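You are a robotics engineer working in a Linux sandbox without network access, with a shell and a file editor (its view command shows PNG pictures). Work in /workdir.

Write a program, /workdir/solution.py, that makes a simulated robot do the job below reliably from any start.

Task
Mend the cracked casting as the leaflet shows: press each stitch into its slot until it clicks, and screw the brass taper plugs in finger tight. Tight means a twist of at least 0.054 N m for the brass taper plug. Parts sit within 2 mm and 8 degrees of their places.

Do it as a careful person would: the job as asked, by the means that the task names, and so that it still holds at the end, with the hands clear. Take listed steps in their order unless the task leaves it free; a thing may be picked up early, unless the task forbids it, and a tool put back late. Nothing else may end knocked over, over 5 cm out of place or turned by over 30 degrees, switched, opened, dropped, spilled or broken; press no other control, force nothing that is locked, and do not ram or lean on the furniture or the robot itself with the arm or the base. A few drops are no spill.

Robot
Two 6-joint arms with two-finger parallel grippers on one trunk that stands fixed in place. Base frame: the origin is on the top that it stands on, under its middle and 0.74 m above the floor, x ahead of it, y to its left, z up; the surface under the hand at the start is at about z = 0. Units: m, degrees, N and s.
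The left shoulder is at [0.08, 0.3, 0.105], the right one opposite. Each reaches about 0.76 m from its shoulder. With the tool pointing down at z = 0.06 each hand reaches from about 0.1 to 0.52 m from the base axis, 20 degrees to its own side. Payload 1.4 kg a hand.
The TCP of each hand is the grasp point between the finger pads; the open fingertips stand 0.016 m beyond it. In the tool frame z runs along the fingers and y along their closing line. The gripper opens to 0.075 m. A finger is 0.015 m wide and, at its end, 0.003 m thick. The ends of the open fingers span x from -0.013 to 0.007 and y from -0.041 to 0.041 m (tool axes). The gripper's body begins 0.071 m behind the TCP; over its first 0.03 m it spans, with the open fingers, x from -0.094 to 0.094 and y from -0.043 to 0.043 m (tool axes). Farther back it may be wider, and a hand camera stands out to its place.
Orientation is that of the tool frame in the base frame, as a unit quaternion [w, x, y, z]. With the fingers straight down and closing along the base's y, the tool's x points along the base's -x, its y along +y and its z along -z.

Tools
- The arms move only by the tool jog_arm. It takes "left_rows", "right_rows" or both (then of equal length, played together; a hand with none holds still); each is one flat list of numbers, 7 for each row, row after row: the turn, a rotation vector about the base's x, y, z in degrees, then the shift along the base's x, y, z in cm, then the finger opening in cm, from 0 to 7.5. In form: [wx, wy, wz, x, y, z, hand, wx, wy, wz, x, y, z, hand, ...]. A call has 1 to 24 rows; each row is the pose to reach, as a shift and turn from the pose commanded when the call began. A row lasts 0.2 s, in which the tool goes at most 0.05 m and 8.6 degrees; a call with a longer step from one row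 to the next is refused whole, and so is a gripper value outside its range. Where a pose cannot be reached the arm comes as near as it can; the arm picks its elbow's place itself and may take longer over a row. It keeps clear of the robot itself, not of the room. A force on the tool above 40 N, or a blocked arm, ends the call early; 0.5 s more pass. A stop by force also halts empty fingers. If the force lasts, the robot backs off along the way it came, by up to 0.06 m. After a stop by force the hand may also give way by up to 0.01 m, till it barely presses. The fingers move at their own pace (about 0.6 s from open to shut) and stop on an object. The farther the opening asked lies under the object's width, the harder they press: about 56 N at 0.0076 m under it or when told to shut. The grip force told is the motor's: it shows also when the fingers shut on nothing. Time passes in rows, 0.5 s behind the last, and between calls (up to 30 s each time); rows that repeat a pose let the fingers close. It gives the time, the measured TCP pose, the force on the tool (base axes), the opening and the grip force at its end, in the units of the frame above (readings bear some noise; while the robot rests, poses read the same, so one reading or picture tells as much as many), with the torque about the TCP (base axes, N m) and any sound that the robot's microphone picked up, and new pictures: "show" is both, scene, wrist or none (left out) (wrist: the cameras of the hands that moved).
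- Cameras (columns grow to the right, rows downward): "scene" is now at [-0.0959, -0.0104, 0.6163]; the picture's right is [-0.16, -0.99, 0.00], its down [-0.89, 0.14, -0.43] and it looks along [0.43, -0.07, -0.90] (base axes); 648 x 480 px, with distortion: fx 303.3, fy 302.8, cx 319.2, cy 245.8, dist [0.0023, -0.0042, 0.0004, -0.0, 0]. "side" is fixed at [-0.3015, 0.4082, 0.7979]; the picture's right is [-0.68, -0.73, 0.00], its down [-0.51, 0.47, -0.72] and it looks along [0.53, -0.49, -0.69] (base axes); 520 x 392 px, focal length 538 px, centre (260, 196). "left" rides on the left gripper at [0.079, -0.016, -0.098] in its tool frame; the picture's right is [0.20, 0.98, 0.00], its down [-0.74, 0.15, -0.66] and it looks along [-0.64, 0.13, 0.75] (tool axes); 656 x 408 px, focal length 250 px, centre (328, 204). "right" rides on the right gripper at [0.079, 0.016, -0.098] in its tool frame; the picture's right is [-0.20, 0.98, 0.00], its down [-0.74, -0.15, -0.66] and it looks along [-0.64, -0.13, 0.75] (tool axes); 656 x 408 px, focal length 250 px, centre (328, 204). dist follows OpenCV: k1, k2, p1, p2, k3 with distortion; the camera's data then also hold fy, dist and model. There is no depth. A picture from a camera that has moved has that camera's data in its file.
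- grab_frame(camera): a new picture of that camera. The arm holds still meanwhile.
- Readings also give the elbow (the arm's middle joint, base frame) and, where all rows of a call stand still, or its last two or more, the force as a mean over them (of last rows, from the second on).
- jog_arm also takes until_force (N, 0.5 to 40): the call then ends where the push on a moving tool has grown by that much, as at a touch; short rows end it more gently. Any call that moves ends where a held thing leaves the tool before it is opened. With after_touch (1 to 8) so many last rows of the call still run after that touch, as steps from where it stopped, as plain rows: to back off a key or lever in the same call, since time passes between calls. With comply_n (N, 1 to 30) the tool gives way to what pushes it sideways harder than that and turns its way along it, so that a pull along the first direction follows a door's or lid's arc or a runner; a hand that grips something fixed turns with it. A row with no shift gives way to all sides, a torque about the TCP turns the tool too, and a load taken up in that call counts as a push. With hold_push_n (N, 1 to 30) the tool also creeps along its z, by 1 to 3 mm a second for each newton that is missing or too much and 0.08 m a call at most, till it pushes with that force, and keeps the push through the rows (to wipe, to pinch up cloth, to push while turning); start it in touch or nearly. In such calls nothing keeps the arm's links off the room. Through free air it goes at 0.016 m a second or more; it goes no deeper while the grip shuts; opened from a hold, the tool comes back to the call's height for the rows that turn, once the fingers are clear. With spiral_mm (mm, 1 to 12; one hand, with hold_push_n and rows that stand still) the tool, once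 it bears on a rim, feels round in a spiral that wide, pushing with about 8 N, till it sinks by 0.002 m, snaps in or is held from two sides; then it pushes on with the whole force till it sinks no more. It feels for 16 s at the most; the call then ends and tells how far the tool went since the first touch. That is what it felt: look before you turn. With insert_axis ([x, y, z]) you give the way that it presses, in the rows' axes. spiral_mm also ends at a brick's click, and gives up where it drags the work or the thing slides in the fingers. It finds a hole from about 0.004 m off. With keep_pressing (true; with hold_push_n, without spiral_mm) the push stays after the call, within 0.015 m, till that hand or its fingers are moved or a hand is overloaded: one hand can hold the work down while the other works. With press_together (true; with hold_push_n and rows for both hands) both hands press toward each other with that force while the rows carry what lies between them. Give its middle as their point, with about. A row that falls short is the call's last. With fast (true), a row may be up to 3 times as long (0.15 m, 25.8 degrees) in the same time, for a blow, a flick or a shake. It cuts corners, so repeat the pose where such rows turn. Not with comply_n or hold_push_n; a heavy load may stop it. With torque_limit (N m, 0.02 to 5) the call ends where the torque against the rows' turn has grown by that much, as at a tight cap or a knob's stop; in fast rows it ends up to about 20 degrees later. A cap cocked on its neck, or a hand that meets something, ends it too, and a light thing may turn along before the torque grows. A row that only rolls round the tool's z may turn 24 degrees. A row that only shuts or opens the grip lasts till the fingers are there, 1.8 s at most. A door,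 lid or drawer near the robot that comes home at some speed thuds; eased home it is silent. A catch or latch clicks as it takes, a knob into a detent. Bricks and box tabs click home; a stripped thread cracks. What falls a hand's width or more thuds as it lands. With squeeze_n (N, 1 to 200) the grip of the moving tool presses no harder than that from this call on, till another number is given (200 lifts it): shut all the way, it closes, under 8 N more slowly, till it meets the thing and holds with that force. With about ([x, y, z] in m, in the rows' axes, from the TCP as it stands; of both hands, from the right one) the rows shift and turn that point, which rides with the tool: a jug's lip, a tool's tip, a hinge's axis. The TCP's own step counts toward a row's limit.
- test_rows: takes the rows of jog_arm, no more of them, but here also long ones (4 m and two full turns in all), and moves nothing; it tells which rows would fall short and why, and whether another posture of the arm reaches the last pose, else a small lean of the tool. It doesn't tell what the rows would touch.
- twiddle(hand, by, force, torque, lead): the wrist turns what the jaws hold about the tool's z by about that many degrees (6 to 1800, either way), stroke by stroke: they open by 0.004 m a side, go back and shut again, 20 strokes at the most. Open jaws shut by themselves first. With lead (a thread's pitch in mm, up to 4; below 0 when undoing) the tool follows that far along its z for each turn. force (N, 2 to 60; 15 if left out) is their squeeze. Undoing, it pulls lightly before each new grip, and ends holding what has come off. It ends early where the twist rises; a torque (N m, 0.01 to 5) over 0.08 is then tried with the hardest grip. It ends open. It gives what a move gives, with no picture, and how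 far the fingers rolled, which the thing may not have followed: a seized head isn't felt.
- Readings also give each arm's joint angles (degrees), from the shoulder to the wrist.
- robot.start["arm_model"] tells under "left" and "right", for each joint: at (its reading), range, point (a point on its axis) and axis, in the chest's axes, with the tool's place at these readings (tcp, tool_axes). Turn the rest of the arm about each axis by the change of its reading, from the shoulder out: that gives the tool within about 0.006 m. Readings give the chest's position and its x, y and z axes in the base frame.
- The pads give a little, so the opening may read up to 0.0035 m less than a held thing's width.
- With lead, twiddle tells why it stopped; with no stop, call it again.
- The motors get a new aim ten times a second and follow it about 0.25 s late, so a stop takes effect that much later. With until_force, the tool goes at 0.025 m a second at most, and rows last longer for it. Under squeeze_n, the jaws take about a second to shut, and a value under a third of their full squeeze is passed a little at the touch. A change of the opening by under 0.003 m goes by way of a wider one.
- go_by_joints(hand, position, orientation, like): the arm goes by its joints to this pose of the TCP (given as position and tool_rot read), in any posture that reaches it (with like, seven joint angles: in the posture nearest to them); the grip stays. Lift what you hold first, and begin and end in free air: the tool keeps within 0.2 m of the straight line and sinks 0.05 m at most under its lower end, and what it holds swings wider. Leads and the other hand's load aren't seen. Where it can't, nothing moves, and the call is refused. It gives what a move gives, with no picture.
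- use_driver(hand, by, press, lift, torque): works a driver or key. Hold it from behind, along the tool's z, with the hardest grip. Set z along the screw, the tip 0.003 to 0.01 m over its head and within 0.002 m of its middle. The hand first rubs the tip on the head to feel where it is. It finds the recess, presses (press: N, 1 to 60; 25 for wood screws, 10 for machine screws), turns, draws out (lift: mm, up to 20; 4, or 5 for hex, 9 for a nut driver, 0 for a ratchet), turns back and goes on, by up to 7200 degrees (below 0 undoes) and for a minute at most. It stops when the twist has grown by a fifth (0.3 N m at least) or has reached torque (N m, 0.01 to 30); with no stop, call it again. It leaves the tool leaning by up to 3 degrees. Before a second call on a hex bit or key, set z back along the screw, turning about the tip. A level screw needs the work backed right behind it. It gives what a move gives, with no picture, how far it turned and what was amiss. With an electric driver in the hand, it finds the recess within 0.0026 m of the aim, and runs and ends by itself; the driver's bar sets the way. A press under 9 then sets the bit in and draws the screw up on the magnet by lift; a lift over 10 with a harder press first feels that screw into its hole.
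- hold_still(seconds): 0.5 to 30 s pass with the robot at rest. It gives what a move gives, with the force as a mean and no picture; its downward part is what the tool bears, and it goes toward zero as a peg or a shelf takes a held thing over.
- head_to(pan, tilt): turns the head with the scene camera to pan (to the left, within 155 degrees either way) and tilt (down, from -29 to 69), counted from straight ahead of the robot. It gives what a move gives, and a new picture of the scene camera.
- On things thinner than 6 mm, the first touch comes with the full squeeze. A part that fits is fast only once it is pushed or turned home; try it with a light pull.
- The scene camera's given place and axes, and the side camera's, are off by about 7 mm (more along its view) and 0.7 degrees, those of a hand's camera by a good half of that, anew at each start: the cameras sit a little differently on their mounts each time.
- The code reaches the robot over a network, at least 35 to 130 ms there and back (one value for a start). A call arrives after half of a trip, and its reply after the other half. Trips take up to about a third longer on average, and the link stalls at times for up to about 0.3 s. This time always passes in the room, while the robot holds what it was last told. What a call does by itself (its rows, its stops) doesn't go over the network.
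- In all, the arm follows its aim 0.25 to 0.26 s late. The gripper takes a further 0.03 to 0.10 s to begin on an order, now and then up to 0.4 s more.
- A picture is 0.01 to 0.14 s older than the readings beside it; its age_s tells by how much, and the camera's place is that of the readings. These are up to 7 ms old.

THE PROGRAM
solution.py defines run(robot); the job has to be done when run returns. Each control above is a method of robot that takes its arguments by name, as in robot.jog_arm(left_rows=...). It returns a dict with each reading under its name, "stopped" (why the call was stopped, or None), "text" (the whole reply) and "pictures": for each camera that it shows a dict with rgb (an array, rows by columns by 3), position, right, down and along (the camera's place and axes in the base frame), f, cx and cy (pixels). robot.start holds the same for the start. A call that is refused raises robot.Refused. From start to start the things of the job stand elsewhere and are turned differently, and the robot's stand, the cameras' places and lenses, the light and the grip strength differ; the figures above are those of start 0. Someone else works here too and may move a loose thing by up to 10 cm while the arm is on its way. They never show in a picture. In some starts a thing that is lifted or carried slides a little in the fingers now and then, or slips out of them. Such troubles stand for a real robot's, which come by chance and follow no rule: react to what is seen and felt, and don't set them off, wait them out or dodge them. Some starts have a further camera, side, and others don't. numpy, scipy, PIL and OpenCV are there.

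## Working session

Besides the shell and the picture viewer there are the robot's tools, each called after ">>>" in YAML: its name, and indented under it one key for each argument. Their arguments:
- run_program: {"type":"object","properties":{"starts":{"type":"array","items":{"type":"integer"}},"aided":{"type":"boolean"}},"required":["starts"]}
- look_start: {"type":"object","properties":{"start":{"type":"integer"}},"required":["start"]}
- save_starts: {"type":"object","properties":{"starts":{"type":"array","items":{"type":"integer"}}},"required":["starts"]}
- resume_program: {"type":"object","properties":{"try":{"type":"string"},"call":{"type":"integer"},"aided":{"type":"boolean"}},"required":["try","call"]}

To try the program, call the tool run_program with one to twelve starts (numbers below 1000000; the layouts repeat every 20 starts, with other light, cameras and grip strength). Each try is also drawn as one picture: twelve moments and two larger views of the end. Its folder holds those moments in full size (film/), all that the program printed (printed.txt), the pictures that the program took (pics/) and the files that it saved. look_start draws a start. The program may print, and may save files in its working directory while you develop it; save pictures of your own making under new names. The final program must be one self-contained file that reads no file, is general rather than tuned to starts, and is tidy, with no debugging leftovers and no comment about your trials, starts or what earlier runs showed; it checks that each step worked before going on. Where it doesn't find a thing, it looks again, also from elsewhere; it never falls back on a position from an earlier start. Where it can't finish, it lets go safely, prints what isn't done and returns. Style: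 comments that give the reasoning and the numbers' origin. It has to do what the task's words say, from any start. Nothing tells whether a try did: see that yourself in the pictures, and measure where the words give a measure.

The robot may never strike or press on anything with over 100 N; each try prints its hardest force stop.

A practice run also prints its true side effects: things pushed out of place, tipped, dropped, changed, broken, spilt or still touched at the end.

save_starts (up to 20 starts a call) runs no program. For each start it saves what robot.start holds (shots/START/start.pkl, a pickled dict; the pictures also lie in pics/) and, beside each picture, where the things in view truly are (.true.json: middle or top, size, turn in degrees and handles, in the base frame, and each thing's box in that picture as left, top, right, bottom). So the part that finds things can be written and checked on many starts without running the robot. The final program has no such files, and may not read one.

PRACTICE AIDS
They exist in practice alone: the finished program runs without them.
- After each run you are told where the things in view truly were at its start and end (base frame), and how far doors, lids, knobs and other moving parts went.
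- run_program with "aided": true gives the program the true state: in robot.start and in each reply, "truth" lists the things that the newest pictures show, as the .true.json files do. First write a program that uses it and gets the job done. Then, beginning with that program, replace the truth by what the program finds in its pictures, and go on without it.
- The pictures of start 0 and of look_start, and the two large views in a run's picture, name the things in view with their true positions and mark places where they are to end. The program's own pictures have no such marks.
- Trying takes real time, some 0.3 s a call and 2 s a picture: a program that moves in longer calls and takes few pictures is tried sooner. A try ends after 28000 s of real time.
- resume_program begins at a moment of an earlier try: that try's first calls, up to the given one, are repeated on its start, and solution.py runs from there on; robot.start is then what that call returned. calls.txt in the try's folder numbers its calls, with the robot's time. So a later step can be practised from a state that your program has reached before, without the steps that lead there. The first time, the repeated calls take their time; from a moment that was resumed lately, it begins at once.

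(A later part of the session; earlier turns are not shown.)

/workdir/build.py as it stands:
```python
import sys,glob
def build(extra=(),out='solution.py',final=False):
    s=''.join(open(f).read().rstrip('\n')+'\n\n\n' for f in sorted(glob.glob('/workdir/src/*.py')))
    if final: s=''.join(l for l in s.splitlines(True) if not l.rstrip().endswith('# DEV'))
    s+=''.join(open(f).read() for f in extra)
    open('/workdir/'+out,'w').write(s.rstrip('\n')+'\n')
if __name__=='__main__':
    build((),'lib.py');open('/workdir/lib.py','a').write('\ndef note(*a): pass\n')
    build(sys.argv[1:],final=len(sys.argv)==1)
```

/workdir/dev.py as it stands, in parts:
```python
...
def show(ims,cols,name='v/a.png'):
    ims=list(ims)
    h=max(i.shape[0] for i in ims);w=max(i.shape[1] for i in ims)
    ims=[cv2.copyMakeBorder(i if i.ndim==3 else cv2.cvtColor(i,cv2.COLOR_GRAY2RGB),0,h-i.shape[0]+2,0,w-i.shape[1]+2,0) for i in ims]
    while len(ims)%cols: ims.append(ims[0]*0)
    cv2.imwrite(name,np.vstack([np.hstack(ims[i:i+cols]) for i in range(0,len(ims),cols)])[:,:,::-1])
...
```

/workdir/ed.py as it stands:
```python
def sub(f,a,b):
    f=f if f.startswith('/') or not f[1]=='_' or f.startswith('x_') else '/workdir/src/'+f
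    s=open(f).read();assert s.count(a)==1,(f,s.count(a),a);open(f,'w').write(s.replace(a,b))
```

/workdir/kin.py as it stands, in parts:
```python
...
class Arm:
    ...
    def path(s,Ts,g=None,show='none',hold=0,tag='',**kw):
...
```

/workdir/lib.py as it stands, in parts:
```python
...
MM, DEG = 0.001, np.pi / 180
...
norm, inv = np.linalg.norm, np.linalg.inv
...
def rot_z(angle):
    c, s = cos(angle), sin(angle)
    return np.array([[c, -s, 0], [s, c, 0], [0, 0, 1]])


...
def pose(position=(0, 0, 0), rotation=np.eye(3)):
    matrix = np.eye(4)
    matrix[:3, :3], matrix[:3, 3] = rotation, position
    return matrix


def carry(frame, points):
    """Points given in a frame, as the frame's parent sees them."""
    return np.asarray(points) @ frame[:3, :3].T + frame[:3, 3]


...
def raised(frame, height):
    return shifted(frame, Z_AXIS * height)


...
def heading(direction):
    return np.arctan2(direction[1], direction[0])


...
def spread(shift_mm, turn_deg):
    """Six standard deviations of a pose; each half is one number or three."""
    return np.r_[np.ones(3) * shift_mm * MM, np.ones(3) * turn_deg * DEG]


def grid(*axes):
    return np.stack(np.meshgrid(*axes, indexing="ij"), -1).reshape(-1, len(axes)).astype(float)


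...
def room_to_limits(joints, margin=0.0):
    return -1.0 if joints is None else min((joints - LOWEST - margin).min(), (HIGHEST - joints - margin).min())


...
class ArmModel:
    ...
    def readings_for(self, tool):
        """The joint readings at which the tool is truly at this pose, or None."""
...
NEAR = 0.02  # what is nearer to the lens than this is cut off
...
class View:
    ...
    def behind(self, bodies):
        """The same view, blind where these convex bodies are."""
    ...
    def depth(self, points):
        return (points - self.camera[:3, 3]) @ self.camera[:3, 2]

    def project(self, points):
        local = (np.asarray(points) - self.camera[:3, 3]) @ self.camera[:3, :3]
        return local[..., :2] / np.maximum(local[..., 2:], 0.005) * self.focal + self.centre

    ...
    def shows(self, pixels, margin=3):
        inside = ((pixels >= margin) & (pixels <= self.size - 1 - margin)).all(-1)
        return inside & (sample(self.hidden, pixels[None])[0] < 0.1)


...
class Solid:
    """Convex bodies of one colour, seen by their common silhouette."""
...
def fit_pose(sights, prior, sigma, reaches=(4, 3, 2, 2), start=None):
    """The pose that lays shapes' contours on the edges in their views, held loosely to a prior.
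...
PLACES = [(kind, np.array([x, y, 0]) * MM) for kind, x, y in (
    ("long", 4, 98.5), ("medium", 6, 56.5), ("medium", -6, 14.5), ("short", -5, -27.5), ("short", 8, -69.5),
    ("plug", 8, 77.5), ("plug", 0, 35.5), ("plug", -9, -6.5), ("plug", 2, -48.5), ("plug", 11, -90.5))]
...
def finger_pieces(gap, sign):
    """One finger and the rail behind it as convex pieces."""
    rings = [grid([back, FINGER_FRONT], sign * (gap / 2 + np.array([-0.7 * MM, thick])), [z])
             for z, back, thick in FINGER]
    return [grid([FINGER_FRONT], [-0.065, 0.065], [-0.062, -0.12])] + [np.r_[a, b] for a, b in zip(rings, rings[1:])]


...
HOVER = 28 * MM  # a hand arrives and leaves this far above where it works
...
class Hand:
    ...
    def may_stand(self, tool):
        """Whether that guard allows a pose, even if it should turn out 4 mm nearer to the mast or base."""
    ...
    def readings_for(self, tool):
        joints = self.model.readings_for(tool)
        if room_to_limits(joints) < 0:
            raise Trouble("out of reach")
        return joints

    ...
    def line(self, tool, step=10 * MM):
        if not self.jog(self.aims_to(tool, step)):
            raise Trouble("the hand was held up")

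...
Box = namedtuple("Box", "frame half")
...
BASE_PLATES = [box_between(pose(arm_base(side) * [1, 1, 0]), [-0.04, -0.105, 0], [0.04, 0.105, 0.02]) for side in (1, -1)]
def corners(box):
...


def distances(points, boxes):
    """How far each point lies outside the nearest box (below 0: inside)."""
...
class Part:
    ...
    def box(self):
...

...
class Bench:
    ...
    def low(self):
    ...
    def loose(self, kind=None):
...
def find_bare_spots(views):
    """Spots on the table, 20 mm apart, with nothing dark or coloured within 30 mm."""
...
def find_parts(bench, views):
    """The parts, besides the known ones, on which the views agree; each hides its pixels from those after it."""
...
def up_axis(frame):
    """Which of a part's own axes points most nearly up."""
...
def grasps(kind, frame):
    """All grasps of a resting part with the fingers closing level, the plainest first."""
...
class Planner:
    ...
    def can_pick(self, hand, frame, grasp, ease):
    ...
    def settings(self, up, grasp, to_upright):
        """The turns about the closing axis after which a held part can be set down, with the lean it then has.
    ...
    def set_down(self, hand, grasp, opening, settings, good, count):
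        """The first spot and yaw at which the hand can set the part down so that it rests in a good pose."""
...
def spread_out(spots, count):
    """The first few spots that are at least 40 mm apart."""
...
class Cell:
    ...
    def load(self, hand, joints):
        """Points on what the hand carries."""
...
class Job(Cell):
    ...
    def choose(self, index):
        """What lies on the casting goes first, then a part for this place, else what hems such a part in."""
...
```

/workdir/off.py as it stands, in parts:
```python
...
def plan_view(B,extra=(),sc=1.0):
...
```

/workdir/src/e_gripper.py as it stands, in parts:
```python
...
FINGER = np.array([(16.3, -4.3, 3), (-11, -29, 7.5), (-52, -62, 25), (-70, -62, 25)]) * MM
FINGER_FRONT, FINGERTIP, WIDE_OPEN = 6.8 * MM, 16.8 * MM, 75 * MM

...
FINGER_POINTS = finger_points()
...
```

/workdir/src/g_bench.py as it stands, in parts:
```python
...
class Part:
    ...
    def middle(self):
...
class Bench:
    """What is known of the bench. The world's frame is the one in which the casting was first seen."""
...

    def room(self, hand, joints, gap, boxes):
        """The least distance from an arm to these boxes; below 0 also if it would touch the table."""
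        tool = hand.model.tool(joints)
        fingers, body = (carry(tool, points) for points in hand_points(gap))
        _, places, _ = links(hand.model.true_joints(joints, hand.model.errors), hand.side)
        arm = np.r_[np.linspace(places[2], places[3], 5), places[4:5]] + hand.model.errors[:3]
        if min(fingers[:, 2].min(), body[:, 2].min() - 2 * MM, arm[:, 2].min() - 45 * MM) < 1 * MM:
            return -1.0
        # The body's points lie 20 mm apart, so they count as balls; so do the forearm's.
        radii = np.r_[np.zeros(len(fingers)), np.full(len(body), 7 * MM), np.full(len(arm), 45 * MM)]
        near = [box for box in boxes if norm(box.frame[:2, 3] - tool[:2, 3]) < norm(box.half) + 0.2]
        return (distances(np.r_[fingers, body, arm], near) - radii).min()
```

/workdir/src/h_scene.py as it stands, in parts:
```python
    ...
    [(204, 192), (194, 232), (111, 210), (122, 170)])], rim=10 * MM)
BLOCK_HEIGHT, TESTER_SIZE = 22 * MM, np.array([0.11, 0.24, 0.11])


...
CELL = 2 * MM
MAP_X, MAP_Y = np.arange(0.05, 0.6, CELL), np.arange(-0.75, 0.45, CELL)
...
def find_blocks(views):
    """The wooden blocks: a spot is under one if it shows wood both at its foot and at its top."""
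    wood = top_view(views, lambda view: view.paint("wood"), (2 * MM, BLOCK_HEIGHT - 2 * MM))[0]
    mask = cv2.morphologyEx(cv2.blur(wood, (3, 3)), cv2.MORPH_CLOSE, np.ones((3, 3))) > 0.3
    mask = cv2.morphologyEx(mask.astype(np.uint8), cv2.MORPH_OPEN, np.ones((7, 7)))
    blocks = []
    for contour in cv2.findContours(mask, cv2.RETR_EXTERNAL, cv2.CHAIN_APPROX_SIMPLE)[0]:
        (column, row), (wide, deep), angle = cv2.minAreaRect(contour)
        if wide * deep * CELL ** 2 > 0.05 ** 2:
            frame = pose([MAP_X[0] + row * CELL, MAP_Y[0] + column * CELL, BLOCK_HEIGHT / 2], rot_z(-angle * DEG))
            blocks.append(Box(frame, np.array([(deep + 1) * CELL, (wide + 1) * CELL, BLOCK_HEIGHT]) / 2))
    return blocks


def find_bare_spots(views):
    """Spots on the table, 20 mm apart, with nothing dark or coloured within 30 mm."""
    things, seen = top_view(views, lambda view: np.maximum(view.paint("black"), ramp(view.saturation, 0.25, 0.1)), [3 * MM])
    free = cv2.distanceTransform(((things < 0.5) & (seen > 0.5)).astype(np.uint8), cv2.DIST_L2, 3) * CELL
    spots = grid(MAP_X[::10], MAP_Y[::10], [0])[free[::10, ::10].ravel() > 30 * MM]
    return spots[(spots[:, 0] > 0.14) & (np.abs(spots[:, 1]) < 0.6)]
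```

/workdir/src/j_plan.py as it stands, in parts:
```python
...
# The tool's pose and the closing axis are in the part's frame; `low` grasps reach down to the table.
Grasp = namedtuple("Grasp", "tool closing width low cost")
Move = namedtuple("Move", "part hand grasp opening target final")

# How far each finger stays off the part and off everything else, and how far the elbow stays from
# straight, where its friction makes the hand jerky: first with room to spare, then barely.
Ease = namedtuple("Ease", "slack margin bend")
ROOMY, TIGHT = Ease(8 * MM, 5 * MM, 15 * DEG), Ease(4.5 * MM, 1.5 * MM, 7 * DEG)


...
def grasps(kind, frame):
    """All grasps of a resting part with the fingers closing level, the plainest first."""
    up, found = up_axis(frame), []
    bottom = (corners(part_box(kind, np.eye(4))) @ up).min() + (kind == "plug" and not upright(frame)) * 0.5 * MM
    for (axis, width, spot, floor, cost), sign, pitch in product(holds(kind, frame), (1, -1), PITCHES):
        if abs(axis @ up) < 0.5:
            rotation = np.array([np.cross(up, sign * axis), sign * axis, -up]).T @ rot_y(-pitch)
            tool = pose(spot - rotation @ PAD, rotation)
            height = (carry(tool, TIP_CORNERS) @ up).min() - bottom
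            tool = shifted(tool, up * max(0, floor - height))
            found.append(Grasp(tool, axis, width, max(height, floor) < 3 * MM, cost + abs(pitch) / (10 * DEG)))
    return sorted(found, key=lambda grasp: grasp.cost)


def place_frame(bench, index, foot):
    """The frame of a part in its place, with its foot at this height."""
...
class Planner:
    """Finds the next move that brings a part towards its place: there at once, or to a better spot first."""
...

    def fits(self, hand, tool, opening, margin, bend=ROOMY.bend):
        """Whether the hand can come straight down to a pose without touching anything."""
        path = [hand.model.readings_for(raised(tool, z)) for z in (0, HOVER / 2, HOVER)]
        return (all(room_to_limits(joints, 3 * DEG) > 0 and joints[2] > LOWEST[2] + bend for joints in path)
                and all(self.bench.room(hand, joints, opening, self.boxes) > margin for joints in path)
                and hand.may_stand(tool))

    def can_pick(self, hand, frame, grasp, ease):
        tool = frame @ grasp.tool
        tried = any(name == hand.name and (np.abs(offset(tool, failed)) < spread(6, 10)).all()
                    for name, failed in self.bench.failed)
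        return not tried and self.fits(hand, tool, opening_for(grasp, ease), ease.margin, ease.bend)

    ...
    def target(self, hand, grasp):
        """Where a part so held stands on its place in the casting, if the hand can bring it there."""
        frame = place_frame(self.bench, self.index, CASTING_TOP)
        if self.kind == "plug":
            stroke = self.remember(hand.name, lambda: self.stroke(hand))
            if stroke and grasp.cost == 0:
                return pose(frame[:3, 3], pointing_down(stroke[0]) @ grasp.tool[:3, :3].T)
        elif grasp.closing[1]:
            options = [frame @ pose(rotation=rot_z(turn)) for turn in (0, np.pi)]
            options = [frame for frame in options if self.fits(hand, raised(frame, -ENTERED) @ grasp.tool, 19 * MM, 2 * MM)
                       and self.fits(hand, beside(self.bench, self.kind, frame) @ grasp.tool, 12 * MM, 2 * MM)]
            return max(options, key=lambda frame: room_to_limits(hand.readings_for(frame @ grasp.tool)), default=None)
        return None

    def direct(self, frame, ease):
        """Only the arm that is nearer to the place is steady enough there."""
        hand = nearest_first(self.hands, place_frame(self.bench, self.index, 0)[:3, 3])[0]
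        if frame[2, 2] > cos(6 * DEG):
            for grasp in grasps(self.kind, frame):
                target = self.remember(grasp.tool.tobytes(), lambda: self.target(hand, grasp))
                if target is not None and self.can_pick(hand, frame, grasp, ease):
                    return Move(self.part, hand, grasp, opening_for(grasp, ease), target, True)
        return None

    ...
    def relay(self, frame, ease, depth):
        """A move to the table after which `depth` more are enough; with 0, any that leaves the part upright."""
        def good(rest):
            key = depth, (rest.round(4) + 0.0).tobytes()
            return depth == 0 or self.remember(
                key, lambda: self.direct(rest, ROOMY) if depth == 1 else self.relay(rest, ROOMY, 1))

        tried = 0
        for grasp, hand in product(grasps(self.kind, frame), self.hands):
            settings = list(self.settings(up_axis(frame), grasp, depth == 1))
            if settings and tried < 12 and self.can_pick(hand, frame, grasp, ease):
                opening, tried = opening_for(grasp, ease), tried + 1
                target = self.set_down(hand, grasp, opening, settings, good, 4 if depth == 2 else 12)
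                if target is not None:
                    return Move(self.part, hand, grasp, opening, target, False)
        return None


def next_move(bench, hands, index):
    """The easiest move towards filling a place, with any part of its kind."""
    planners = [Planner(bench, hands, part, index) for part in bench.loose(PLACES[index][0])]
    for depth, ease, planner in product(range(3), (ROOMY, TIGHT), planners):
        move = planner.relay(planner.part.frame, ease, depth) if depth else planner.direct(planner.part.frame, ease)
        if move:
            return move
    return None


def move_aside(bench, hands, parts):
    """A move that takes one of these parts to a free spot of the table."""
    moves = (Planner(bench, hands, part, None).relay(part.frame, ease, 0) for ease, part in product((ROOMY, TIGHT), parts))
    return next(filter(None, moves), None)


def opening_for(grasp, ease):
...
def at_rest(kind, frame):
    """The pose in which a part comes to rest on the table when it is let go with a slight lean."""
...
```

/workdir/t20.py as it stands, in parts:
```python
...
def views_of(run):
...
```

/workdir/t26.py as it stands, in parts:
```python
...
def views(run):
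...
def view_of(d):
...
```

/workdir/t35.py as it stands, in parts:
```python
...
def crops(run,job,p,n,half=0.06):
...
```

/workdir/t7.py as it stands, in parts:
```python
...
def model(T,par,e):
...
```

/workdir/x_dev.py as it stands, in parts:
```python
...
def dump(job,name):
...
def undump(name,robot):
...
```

View /workdir/v/a.png

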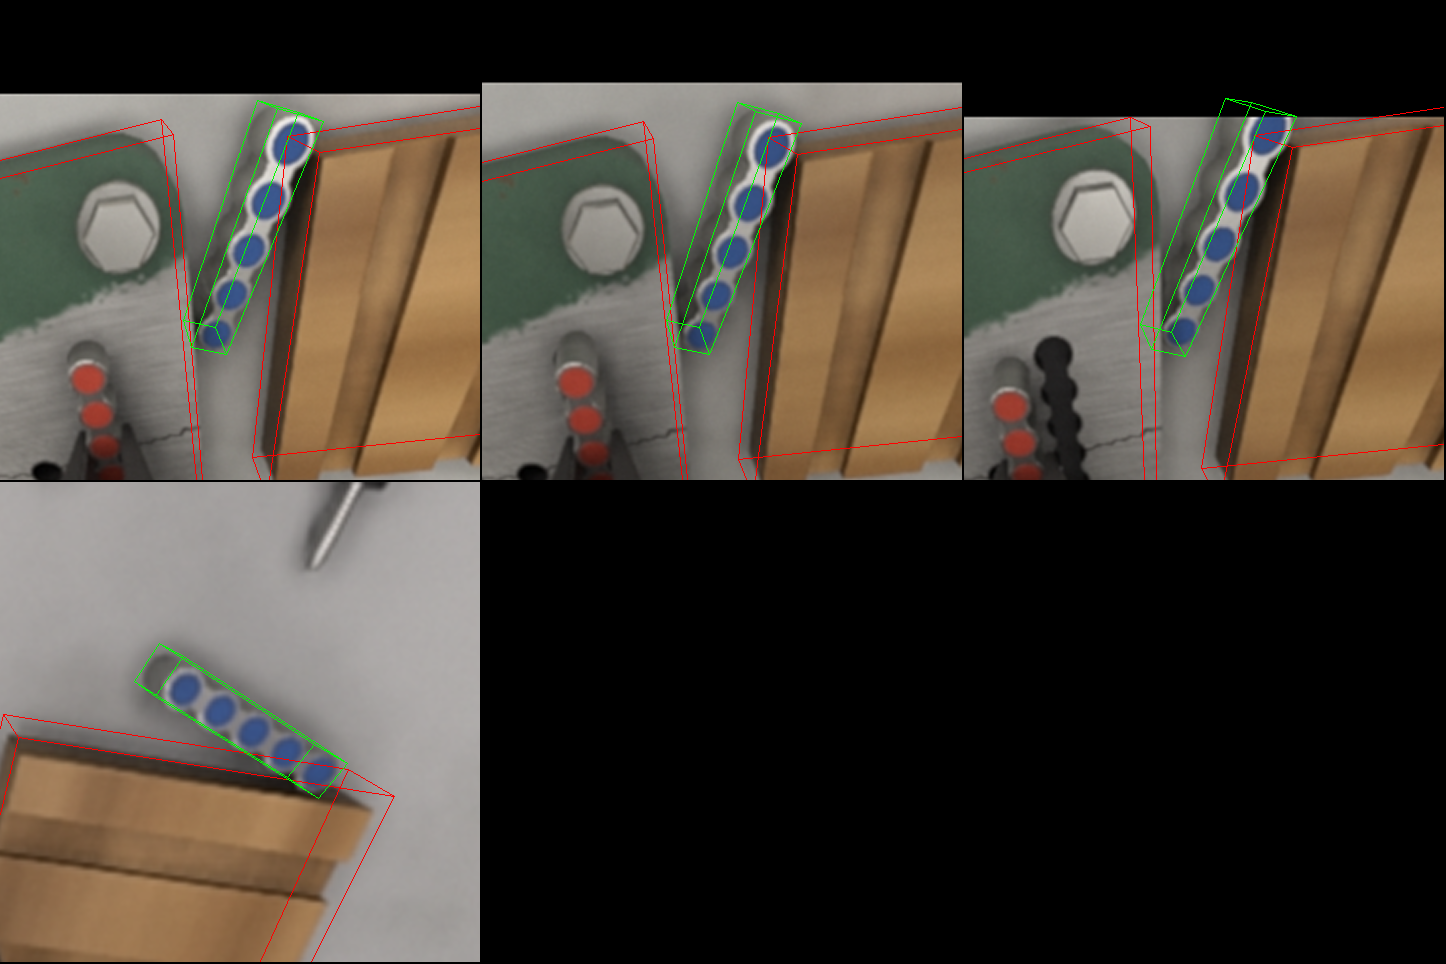

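```bash
cd /workdir && cp -r src src_old2 && cat ed.py && python3 - <<'E'
from ed import sub
sub('h_scene.py','''BLOCK_HEIGHT, TESTER_SIZE = 22 * MM, np.array([0.11, 0.24, 0.11])
''','''TESTER_SIZE = np.array([0.11, 0.24, 0.11])
BLOCK_SIZES, BLOCK_HEIGHT = np.array([(140, 92, 22), (184, 92, 20)]) * MM, 22 * MM  # the drilled and the grooved one
''')
sub('h_scene.py','''        (column, row), (wide, deep), angle = cv2.minAreaRect(contour)
        if wide * deep * CELL ** 2 > 0.05 ** 2:
            frame = pose([MAP_X[0] + row * CELL, MAP_Y[0] + column * CELL, BLOCK_HEIGHT / 2], rot_z(-angle * DEG))
            blocks.append(Box(frame, np.array([(deep + 1) * CELL, (wide + 1) * CELL, BLOCK_HEIGHT]) / 2))
    return blocks
''','''        (column, row), (wide, deep), angle = cv2.minAreaRect(contour)
        rough = np.array([max(wide, deep) * CELL, min(wide, deep) * CELL, BLOCK_HEIGHT])
        size = min([*BLOCK_SIZES[np.abs(BLOCK_SIZES - rough).max(1) < 20 * MM], rough], key=lambda size: size is rough)
        frame = pose([MAP_X[0] + row * CELL, MAP_Y[0] + column * CELL, size[2] / 2], rot_z((90 * (wide > deep) - angle) * DEG))
        if size[0] * size[1] > 0.05 ** 2:
            blocks.append(fit_block(views, Box(frame, size / 2), 5))
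    return blocks


def fit_block(views, block, doubt):
    """A block whose place is known to `doubt` mm, moved so that the edges of its top fit these views."""
    top = Solid("wood", [grid([-1, 1], [-1, 1], [1]) * block.half])
    sights = [(view, top) for view in views if view.depth(carry(block.frame, top.bodies[0])).min() > NEAR]
    return Box(fit_pose(sights, block.frame, spread((doubt, doubt, 0.1), (0.1, 0.1, doubt / 2)), (6, 4, 3)).frame, block.half)
''')
E
python3 build.py x_dev.py
cat > t36.py <<'E'
from off import *
from t26 import views,view_of
from t35 import crops
def survey_views(run,job):
    P=views(run);t=[float(l.split()[0]) for l in open(f'runs/{run}/notes.txt') if ' survey ' in l or 'DUMP fill0' in l];t1=[float(l.split()[0]) for l in open(f'runs/{run}/notes.txt') if 'DUMP fill0' in l][0]
    n=[int(l.split()[2]) for l in open(f'runs/{run}/notes.txt') if ' survey ' in l and float(l.split()[0])<=t1][-1]
    P=[d for d in P if d['t']<t1+1][-n:];V=[]
    for d in P:
        v=view_of(d)[0]
        V.append(v.behind([carry(d['tool'],p) for s in(-1,1) for p in finger_pieces(d['gap'],s)]+[corners(b) for b in job.bench.tall]))
    return V
if __name__=='__main__':
  ims=[]
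  for run in ('025_start0','025_start11','025_start5','025_start6','025_start7','025_start9','025_start15'):
    job=undump(f'runs/{run}/fill0.pkl',None);V=survey_views(run,job)
    old=job.bench.blocks;new=find_blocks(V)
    print(run,[(b.frame[:3,3]/MM,'%.1f'%(heading(b.frame[:3,0])/DEG),b.half*2/MM) for b in new],[(b.frame[:3,3]/MM) for b in old])
    if run[-2:] in('t0','11'):
        job=undump(f'runs/{run}/fill2.pkl',None);job.bench.blocks=new
        ims+=crops(run,job,job.bench.loose('medium')[0],2)
  show(ims,3)
E
python3 t36.py
```

```text
def sub(f,a,b):
    f=f if f.startswith('/') or not f[1]=='_' or f.startswith('x_') else '/workdir/src/'+f
    s=open(f).read();assert s.count(a)==1,(f,s.count(a),a);open(f,'w').write(s.replace(a,b))
025_start0 [(array([ 233.4519, -412.1878,   10.8793]), '-90.3', array([140.,  92.,  22.])), (array([228.7933,  70.4438,   9.9263]), '86.0', array([184.,  92.,  20.]))] [array([ 234., -412.,   11.]), array([229.3561,  69.2183,  11.    ])]
025_start11 [(array([359.0833, 171.364 ,   9.9819]), '-81.5', array([184.,  92.,  20.])), (array([ 342.8164, -356.6991,   10.9154]), '-89.9', array([140.,  92.,  22.]))] [array([358.62  , 172.6601,  11.    ]), array([ 342., -359.,   11.])]
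025_start5 [(array([ 292.4662, -424.8783,   10.8354]), '-90.1', array([140.,  92.,  22.])), (array([155.1184, -35.4678,   9.9304]), '87.2', array([184.,  92.,  20.]))] [array([ 293., -425.,   11.]), array([157.972 , -33.6256,  11.    ])]
025_start6 [(array([ 352.6632, -415.0761,   10.8851]), '-90.2', array([140.,  92.,  22.])), (array([353.8336,  84.486 ,  10.0736]), '-89.8', array([184.,  92.,  20.]))] [array([ 352., -415.,   11.]), array([351.,  86.,  11.])]
025_start7 [(array([282.0414,  70.1205,  10.0107]), '-89.6', array([184.,  92.,  20.])), (array([ 298.8628, -395.8636,   11.0465]), '66.0', array([140.,  92.,  22.]))] [array([282.,  71.,  11.]), array([ 299.069 , -396.1724,   11.    ])]
025_start9 [(array([284.433 , -18.6065,   9.972 ]), '89.8', array([184.,  92.,  20.])), (array([ 284.0522, -518.5253,   11.0111]), '-90.0', array([140.,  92.,  22.]))] [array([284., -18.,  11.]), array([ 285., -519.,   11.])]
025_start15 [(array([ 282.3076, -423.4845,   10.8608]), '-89.7', array([140.,  92.,  22.])), (array([237.0454, 107.332 ,   9.9678]), '-55.7', array([184.,  92.,  20.]))] [array([ 283., -424.,   11.]), array([232.1141, 106.9799,  11.    ])]
```

View /workdir/v/a.png

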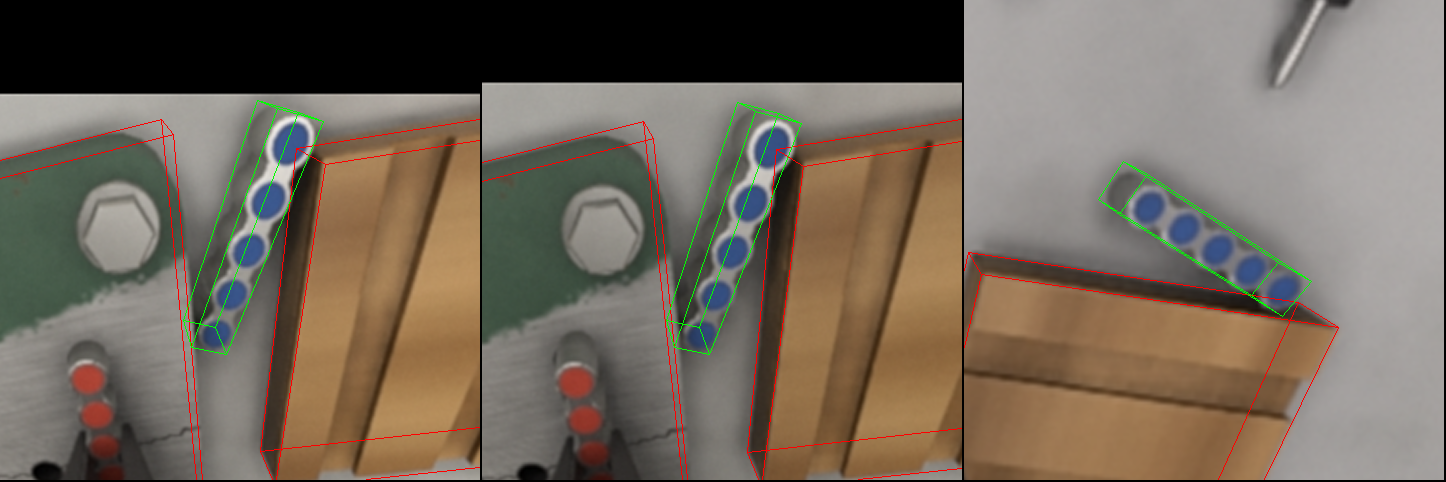

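```bash
cd /workdir && cat t25.py; ls runs/019_start22 runs/018_start10 runs/016_start19; cat shots/0/pics/000_scene.true.json | python3 -c "
import json,sys
d=json.load(sys.stdin);print(d.keys());print([ (t['name']) for t in d['things']])"
```

```text
from lib import *
import lib,time,sys,pickle
from tr import truth
np.set_printoptions(precision=0,suppress=True,linewidth=170)
KIND={'long stitch':'long','medium stitch':'medium','short stitch':'short','brass taper plug':'plug'}
class R:
    start=pickle.load(open('shots/0/start.pkl','rb'))
def refused(self,path):
    out=set();b=arm_base(self.side)
    for k,q in enumerate(path):
        P=carry(links(q,self.side)[0],BODY_POINTS)
        if distance_to_rod(P,0*Z_AXIS,Z_AXIS)<0.033 or distance_to_rod(P,b*[1,1,0],b)<0.062: out.add(k)
    return out
Hand.refused=refused
def frame_of(t,k,flip=1):
    a=t['yaw']*DEG;c=np.array(t['centre'])
    if t['tilt']<45: Rm=rot_z(a+(30 if k=='plug' else 90)*DEG)
    elif k=='plug': Rm=rot_z(a+np.pi/2*flip)@rot_x(np.pi/2)
    elif c[2]<0.01: Rm=rot_z(a+np.pi/2)@rot_x(np.pi/2*flip)
    else: Rm=rot_z(a)@rot_y(np.pi/2*flip)
    F=on_table(k,Rm);return shifted(F,np.r_[c[:2],t['foot_top_z'][0]])
def bench_of(i,run=None):
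    T=truth(i)
    if run:
        from t20 import views_of
        S,V,B,T=views_of(run);B.blocks=find_blocks(V);B.bare=find_bare_spots(V);B.parts=find_parts(B,V);return B
def tell(m,frame):
    T=frame@m.grasp.tool;T2=m.target@m.grasp.tool;p=lambda T:np.arcsin(-T[2,0])/DEG
    return '%s%s%d%s'%(m.hand.name[0],'xyz'[np.argmax(abs(m.grasp.closing))],p(T),'t' if m.opening-m.grasp.width<0.01 else '')+('' if m.final else '>%d@%d,%d'%(p(T2),*m.target[:2,3]/MM))
def play(B,hands):
    for idx,(kind,_) in enumerate(PLACES):
        part=B.loose(kind)[0];L=[];t=time.time()
        for n in range(4):
            m=Planner(B,hands,part,idx).next_move(part.frame)
            if m is None: L.append('NONE%s'%(part.middle()/MM));break
            L.append(tell(m,part.frame))
            if m.final: break
            u=up_axis(m.target);F=m.target;part.frame=shifted(on_table(kind,rot(np.cross(F[:3,:3]@u,Z_AXIS))@F[:3,:3]),part_box(kind,F).frame[:3,3]*[1,1,0])
        part.place=idx;part.frame=place_frame(B,idx,0.016 if kind!='plug' else 0.0135)
        print(kind[0]+':'+' '.join(L)+('(%.0fs)'%(time.time()-t) if time.time()-t>3 else ''),end=' | ')
    print()
if __name__=='__main__':
  for r in ['018_start10']+['019_start%d'%i for i in (20,22,23,24,34)]:
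    B=bench_of(0,r);print(r,len(B.bare),end=' ');play(B,[Hand(R,'right'),Hand(R,'left')])
runs/016_start19:
calls.txt
film
film.png
pics
printed.txt
solution.py

runs/018_start10:
calls.txt
film
film.png
notes.txt
pics
printed.txt
solution.py
survey.pkl

runs/019_start22:
calls.txt
film
film.png
notes.txt
pics
printed.txt
solution.py
survey.pkl
dict_keys(['time_s', 'things'])
['long stitch', 'brass taper plug', 'medium stitch', 'brass taper plug', 'medium stitch', 'brass taper plug', 'short stitch', 'brass taper plug', 'short stitch', 'brass taper plug', 'leaflet', 'yellow plug', 'winding tester', 'black plug', 'blue plug', 'drilled block']
```

```bash
cd /workdir && cat t20.py | head -30; python3 - <<'E'
from ed import sub
sub('g_bench.py','''    def room(self, hand, joints, gap, boxes):
        """The least distance from an arm to these boxes; below 0 also if it would touch the table."""''','''    def room(self, hand, joints, gap, boxes, brush=0.0):
        """The least distance from an arm to these boxes; below 0 also if it would touch the table.

        The fingers are wedges: once their tips are in a gap, they may `brush` its sides so deep.
        """''')
sub('g_bench.py','''        radii = np.r_[np.zeros(len(fingers)), np.full(len(body), 7 * MM), np.full(len(arm), 45 * MM)]
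''','''        wedge = np.minimum((FINGERTIP - FINGER_POINTS[:, 2]) * FINGER_TAPER, brush)
        radii = np.r_[-wedge, -wedge, np.full(len(body), 7 * MM), np.full(len(arm), 45 * MM)]
''')
sub('e_gripper.py','''FINGER_FRONT, FINGERTIP, WIDE_OPEN = 6.8 * MM, 16.8 * MM, 75 * MM''','''FINGER_FRONT, FINGERTIP, FINGER_TAPER, WIDE_OPEN = 6.8 * MM, 16.8 * MM, 0.17, 75 * MM''')
sub('j_plan.py','''Grasp = namedtuple("Grasp", "tool closing width low cost")
Move = namedtuple("Move", "part hand grasp opening target final")

# How far each finger stays off the part and off everything else, and how far the elbow stays from
# straight, where its friction makes the hand jerky: first with room to spare, then barely.
Ease = namedtuple("Ease", "slack margin bend")
ROOMY, TIGHT = Ease(8 * MM, 5 * MM, 15 * DEG), Ease(4.5 * MM, 1.5 * MM, 7 * DEG)
''','''Grasp = namedtuple("Grasp", "tool closing width pitch low cost")
Move = namedtuple("Move", "part hand grasp ease target final")

# How far each finger stays off the part and off everything else, how deep its wedge may brush what
# stands beside the part, and how far the elbow stays from straight, where its friction makes the
# hand jerky: first with room to spare, then barely, and at last for a part that lies in a cranny.
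Ease = namedtuple("Ease", "slack margin brush bend")
ROOMY, TIGHT = Ease(8 * MM, 5 * MM, 0, 15 * DEG), Ease(4.5 * MM, 1.5 * MM, 0, 7 * DEG)
SNUG, WEDGED = Ease(3 * MM, 1 * MM, 2 * MM, 7 * DEG), Ease(2 * MM, 0, 4 * MM, 4 * DEG)
''')
sub('j_plan.py','''found.append(Grasp(tool, axis, width, max(height, floor) < 3 * MM, cost + abs(pitch) / (10 * DEG)))''','''found.append(Grasp(tool, axis, width, pitch, max(height, floor) < 3 * MM, cost + abs(pitch) / (10 * DEG)))''')
sub('j_plan.py','''    def fits(self, hand, tool, opening, margin, bend=ROOMY.bend):''','''    def fits(self, hand, tool, opening, margin, brush=0.0, bend=ROOMY.bend):''')
sub('j_plan.py','''self.bench.room(hand, joints, opening, self.boxes) > margin''','''self.bench.room(hand, joints, opening, self.boxes, brush) > margin''')
sub('j_plan.py','''opening_for(grasp, ease), ease.margin, ease.bend)''','''opening_for(grasp, ease), ease.margin, ease.brush, ease.bend)''')
sub('j_plan.py','''return Move(self.part, hand, grasp, opening_for(grasp, ease), target, True)''','''return Move(self.part, hand, grasp, ease, target, True)''')
sub('j_plan.py','''return Move(self.part, hand, grasp, opening, target, False)''','''return Move(self.part, hand, grasp, ease, target, False)''')
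sub('j_plan.py','''        elif grasp.closing[1]:''','''        elif grasp.closing[1] and grasp.pitch > -20 * DEG:  # leaning back farther, the fingers hide a short stitch''')
sub('j_plan.py','''    for depth, ease, planner in product(range(3), (ROOMY, TIGHT), planners):
''','''    ways = [*product(range(3), (ROOMY, TIGHT)), *((depth, ease) for ease in (SNUG, WEDGED) for depth in range(3))]
    for (depth, ease), planner in product(ways, planners):
''')
sub('j_plan.py','''    moves = (Planner(bench, hands, part, None).relay(part.frame, ease, 0) for ease, part in product((ROOMY, TIGHT), parts))''','''    moves = (Planner(bench, hands, part, None).relay(part.frame, ease, 0)
             for ease, part in product((ROOMY, TIGHT, SNUG, WEDGED), parts))''')
E
python3 build.py x_dev.py
cat > t25.py <<'E'
from off import *
import time,sys,os
np.set_printoptions(precision=0,suppress=True,linewidth=170)
class R:
    start=pickle.load(open('shots/0/start.pkl','rb'))
def bench_of(run):
    f=f'v/bench_{run}.pkl'
    if os.path.exists(f) and not os.environ.get('FRESH'): return pickle.load(open(f,'rb'))
    if run<'02':
        from t20 import views_of
        S_,V,B0,T=views_of(run)
    else:
        from t36 import survey_views
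        job=undump(f'runs/{run}/fill0.pkl',None);V=survey_views(run,job);B0=job.bench
    B=Bench(B0.casting,[Box(*b) for b in B0.tall]);B.blocks=find_blocks(V);B.bare=find_bare_spots(V);B.parts=find_parts(B,V)
    pickle.dump(B,open(f,'wb'));return B
def tell(m,frame):
    T=frame@m.grasp.tool;T2=m.target@m.grasp.tool;p=lambda T:np.arcsin(-T[2,0])/DEG
    return '%s%s%d%s'%(m.hand.name[0],'xyz'[np.argmax(abs(m.grasp.closing))],p(T),{ROOMY:'',TIGHT:'t',SNUG:'S',WEDGED:'W'}[m.ease])+('' if m.final else '>%d@%d,%d'%(p(T2),*m.target[:2,3]/MM))
def play(B):
    job=Job(R);job.bench=B
    for idx,(kind,_) in enumerate(PLACES):
        L=[];t=time.time()
        for n in range(5):
            m=job.choose(idx)
            if m is None: L.append('NONE%s'%([p.middle()/MM for p in B.loose(kind)]));break
            part=m.part;L.append(('*' if part.kind!=kind else '')+tell(m,part.frame))
            if m.final:
                part.place=idx;part.frame=place_frame(B,idx,0.016 if kind!='plug' else 0.0135);break
            part.frame=at_rest(part.kind,m.target)
        print(kind[0]+':'+' '.join(L)+('(%.0fs)'%(time.time()-t) if time.time()-t>3 else ''),end=' | ')
    print()
RUNS=['018_start10']+['019_start%d'%i for i in (20,22,23,24,34)]+['025_start%d'%i for i in (0,5,6,7,9,11,15)]
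if __name__=='__main__':
  for r in sys.argv[1:] or RUNS:
    B=bench_of(r);print(r,len(B.parts),end=' ');play(B)
E
sed -i 's/^from lib import \*/from off import */' t20.py; time python3 t25.py
```

```text
from t18 import *
import pickle,sys
def views_of(run):
    S=pickle.load(open(f'runs/{run}/survey.pkl','rb'));tall=[Box(b[1],b[2]) for b in S['tall']];V=[]
    for d in S['views']:
        v=View(d['pic'],d['tool']@d['mount'])
        V.append(v.behind([carry(d['tool'],p) for s in(-1,1) for p in finger_pieces(d['gap'],s)]+[corners(b) for b in tall]))
    T={}
    for d in S['views']:
        for t in d['truth'] or []: T[(t['name'],tuple(t['centre']))]=t
    return S,V,Bench(S['casting'],tall),list(T.values())
def tint(v):
    im=(np.sqrt(v.light.clip(0,1.3)/1.3)*255).astype('u1');im[v.hidden>0]=im[v.hidden>0]//2+np.uint8([0,60,0]);return im
if __name__=='__main__':
    S,V,B,T=views_of(sys.argv[1]);B.blocks=find_blocks(V);ims=[]
    for v in V[:12]:
        im=tint(v)
        for b in B.low(): wire(im,v,b)
        ims.append(cv2.resize(im,None,fx=0.7,fy=0.7,interpolation=cv2.INTER_AREA))
    print([(b.frame[:3,3]/MM,b.half*2/MM) for b in B.blocks]);show(ims,3)
018_start10 10 l:ry0 | m:ry15 | m:lz0>0@374,142 lx48>-32@350,31 ry0 | s:ry0 | s:ry0 | p:ry0 | p:ry0t | p:ry-29>-29@150,-509 ry0 | p:rx-13S>-14@168,-509 rx-35>55@150,-509 ry0 | p:NONE[array([ 338., -419.,    6.])] | 
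019_start20 10 l:ry0 | m:ry0 | m:ry30S | s:ly0>0@330,10 ry0 | s:ly0>0@330,10 ry0 | p:ry0 | p:ry0 | p:ry0 | p:ly30>29@330,10 ry0 | p:NONE[array([ 159., -261.,    6.])] | 
019_start22 10 l:ry0 | m:ry14 | m:ly0>0@390,90 ry14 | s:ry14 | s:ly0>0@410,110 ry29 | p:ry0 | p:ry0 | p:ry0 | p:ry0 | p:rx13>14@359,-314 rx-35>55@350,-329 ry0 | 
019_start23 10 l:ly0 | m:ry0 | m:ry15 | s:ry0t | s:ly0>0@350,130 ry29 | p:rx0 | p:ry0 | p:ry0 | p:rx0 | p:rx-30t>-29@330,-249 ry0 | 
019_start24 10 l:ry0 | m:ry15 | m:ry0 | s:ry0 | s:ly0>0@370,70 ry14 | p:ry0 | p:ry0 | p:ry0 | p:ry0 | p:ry0 | 
019_start34 10 l:*ry-6>0@210,-209 ry0 | m:ry0 | m:ly0>0@390,190 ry39 | s:ry0 | s:ry0 | p:ry0 | p:ry0 | p:rx0 | p:ry0t | p:rx48t>-42@210,-449 ry0 | 
025_start0 10 l:ry0 | m:ry0 | m:ry0W | s:ly0>0@330,10 ry0 | s:ly0>0@330,10 ry0 | p:ry0 | p:ry0 | p:ry0 | p:ly-30>-29@330,10 ry0 | p:NONE[array([ 154., -254.,    7.])] | 
025_start5 10 l:ry31 | m:ry15 | m:ry0t | s:ry30 | s:ry30 | p:ry0 | p:rx0 | p:ry0 | p:ry0 | p:ry0 | 
025_start6 10 l:ly0>0@230,-9 ry0 | m:ry0 | m:ry31 | s:ry0 | s:ry0t | p:ry0 | p:ry0 | p:ry0 | p:ry0 | p:ry0 | 
025_start7 10 l:ry39 | m:ry0 | m:ry0 | s:ry0 | s:ry14 | p:ry0 | p:ry0 | p:ry0 | p:ry0 | p:ry0t | 
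025_start9 10 l:ry0 | m:ry0 | m:ry0 | s:ry0 | s:ry0 | p:rx0 | p:ry0 | p:ry0 | p:ry0 | p:ry0 | 
025_start11 10 l:ry15 | m:ry0 | m:ly14t>14@250,70 ry0 | s:ry0 | s:ry30 | p:rx0 | p:ry0 | p:rx0 | p:rx0 | p:ry15>14@210,-89 ry0 | 
025_start15 10 l:ry30 | m:ry0 | m:ry0 | s:ry15 | s:ry-14 | p:ry0 | p:rx0 | p:rx0 | p:rx0 | p:ry-14>-14@150,-149 ry0 | 
real	1m30.070s
user	1m28.374s
sys	0m2.314s
```

```bash
cd /workdir && cat > t37.py <<'E'
from t25 import *
from t20 import views_of
def crop(v,B,p,half=0.05,n=400):
    rgb=(np.sqrt(v.light.clip(0,1.3)/1.3)*255).astype('u1');c=p.middle()
    px=v.project(c);r=half*250/v.depth(c);z=n/(2*r)
    M=np.array([[z,0,n/2-z*px[0]],[0,z,n/2-z*px[1]]]);im=cv2.warpAffine(rgb,M,(n,n),flags=cv2.INTER_CUBIC)
    for b,col in [(b,(255,0,0)) for b in B.low()]+[(p.box(),(0,255,0))]:
        C=corners(b)
        if v.depth(C).min()<0.02: continue
        Q=v.project(C)@M[:,:2].T+M[:,2]
        for i in range(8):
            for j in range(i):
                if bin(i^j).count('1')==1: cv2.line(im,tuple(np.int32(Q[i])),tuple(np.int32(Q[j])),col,1)
    return im
if __name__=='__main__':
  ims=[]
  for run,at in (('018_start10',(338,-419)),('019_start20',(159,-261))):
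    B=bench_of(run);V=views_of(run)[1];p=min(B.parts,key=lambda p:norm(p.middle()[:2]/MM-at))
    L=[v for v in V if v.depth(p.middle())>0.05 and v.shows(v.project(p.middle()[None]),20)[0]];L.sort(key=lambda v:norm(v.camera[:3,3]-p.middle()))
    ims+=[crop(v,B,p) for v in L[:3]]
    im=plan_view(B,sc=2);q=np.int32([(0.52-at[1]/1e3)*2e3,(0.62-at[0]/1e3)*2e3]);ims.append(cv2.getRectSubPix(im,(400,400),tuple(map(float,q))))
    print(distances(corners(p.box()),B.low()).min()/MM,p.frame[:3,2])
  show(ims,4)
E
python3 t37.py
```

```text
10.88041389963844 [ 1. -1. -0.]
1.5281153502114675 [ 0. -1. -0.]
```

View /workdir/v/a.png

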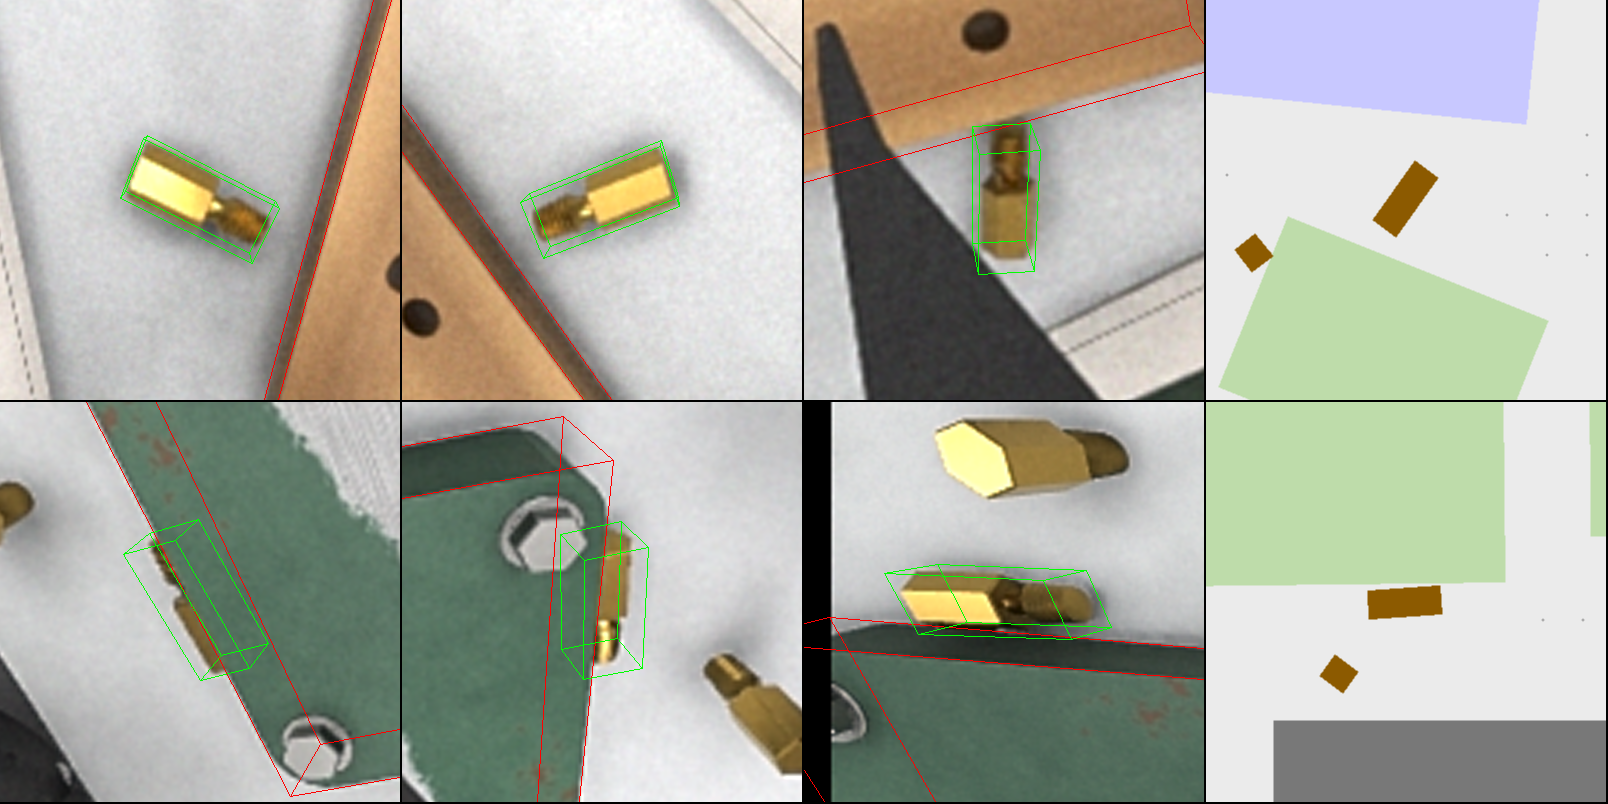

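```bash
cd /workdir && cat > t38.py <<'E'
from t25 import *
np.set_printoptions(precision=1,suppress=True,linewidth=170)
def why2(job,part):
    B=job.bench
    for g in grasps(part.kind,part.frame):
        for h in job.hands:
            tool=part.frame@g.tool;J=[h.model.readings_for(raised(tool,z)) for z in (0,HOVER)]
            if min(room_to_limits(j) for j in J)<0: continue
            print(h.name[0],'p%3.0f yaw%4.0f lim%3.0f elb%4.0f'%(g.pitch/DEG,heading(-tool[:3,0])/DEG,min(room_to_limits(j) for j in J)/DEG,J[0][2]/DEG),np.array([min(B.room(h,j,opening_for(g,SNUG),bx,SNUG.brush) for j in J) for bx in (B.tall,B.low(),BASE_PLATES)])/MM,'' if h.may_stand(tool) else 'guard')
for run,at in (('018_start10',(338,-419)),('019_start20',(159,-261))):
    job=Job(R);job.bench=B=bench_of(run);p=min(B.parts,key=lambda p:norm(p.middle()[:2]/MM-at));print(run);why2(job,p)
E
python3 t38.py
```

```text
018_start10
r p  0 yaw -35 lim 26 elb 102 [-35.9  28.7 169.1] 
r p 15 yaw -35 lim 43 elb 119 [ -9.9  25.4 141.3] 
r p-15 yaw -35 lim  9 elb  84 [-41.5  27.7 955. ] 
r p 30 yaw -35 lim 40 elb 135 [ 17.3  19.3 111.5] 
r p 40 yaw -35 lim 30 elb 145 [23.6  3.7 92. ] 
r p 48 yaw -35 lim 21 elb 154 [23.5 -9.9 82.3] 
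019_start20
r p  0 yaw -86 lim 17 elb 154 [193.1  -5.2  44.2] guard
r p  0 yaw  94 lim 20 elb 152 [196.4  -4.7  42.7] guard
r p 15 yaw -86 lim 13 elb 152 [198.5  -4.4  43.2] guard
r p-15 yaw -86 lim 18 elb 154 [187.7  -5.8  28.2] guard
r p 15 yaw  94 lim 17 elb 153 [194.   -4.9  44.9] guard
r p-15 yaw  94 lim 20 elb 149 [198.2  -4.3  28.7] guard
l p 30 yaw -86 lim 19 elb  46 [197.8  -4.3  41.4] 
r p-30 yaw -86 lim 19 elb 152 [182.7 -15.1  19.4] guard
r p 30 yaw  94 lim  9 elb 153 [190.2  -4.9  34.5] guard
r p-30 yaw  94 lim 18 elb 144 [196.  -13.5  14.7] guard
r p-35 yaw -86 lim 19 elb 151 [181.4 -14.   12.7] guard
r p-35 yaw  94 lim 17 elb 142 [195.3 -14.6  10.7] 
l p 40 yaw -86 lim 49 elb  71 [196.7  -4.5  34. ] 
r p-45 yaw -86 lim 19 elb 148 [-1000. -1000. -1000.] guard
r p-45 yaw  94 lim 15 elb 138 [-1000. -1000. -1000.] 
l p 48 yaw -86 lim 64 elb  85 [195.6 -16.2  26.6] 
```

```bash
cd /workdir && cat > t39.py <<'E'
from t25 import *
np.set_printoptions(precision=1,suppress=True,linewidth=170)
run,at='018_start10',(338,-419)
job=Job(R);job.bench=B=bench_of(run);p=min(B.parts,key=lambda p:norm(p.middle()[:2]/MM-at))
B.parts=[p];pl=Planner(B,job.hands,p,9);h=job.hands[0]
for g in grasps('plug',p.frame):
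    if pl.can_pick(h,p.frame,g,TIGHT):
        S_=list(pl.settings(up_axis(p.frame),g,False));print(g.pitch/DEG,len(S_),up_axis(p.frame),p.frame[:3,:3])
        for rest,lean in S_:
            print(rest[:3,:3],pl.set_down(h,g,0.03,[(rest,lean)],lambda r:True,4))
print(spread_out(pl.spots,12))
print(pl.relay(p.frame,ROOMY,2))
E
python3 t39.py
```

```text
29.999999999999996 1 [0. 1. 0.] [[ 0.6  0.   0.8]
 [ 0.8 -0.  -0.6]
 [-0.   1.  -0. ]]
[[0. 0. 1.]
 [1. 0. 0.]
 [0. 1. 0.]] [[ 0.   0.   1.   0.3]
 [ 1.   0.   0.  -0.3]
 [ 0.   1.   0.   0. ]
 [ 0.   0.   0.   1. ]]
40.0 1 [0. 1. 0.] [[ 0.6  0.   0.8]
 [ 0.8 -0.  -0.6]
 [-0.   1.  -0. ]]
[[0. 0. 1.]
 [1. 0. 0.]
 [0. 1. 0.]] [[ 0.   0.   1.   0.3]
 [ 1.   0.   0.  -0.5]
 [ 0.   1.   0.   0. ]
 [ 0.   0.   0.   1. ]]
[array([ 0.2, -0.4,  0. ]), array([ 0.4, -0.3,  0. ]), array([ 0.4, -0.3,  0. ]), array([ 0.3, -0.5,  0. ]), array([ 0.4, -0.2,  0. ]), array([ 0.3, -0.5,  0. ]), array([ 0.3, -0.5,  0. ]), array([ 0.4, -0.2,  0. ]), array([ 0.4, -0.5,  0. ]), array([ 0.2, -0.5,  0. ]), array([ 0.3, -0.6,  0. ]), array([ 0.2, -0.5,  0. ])]
None
```

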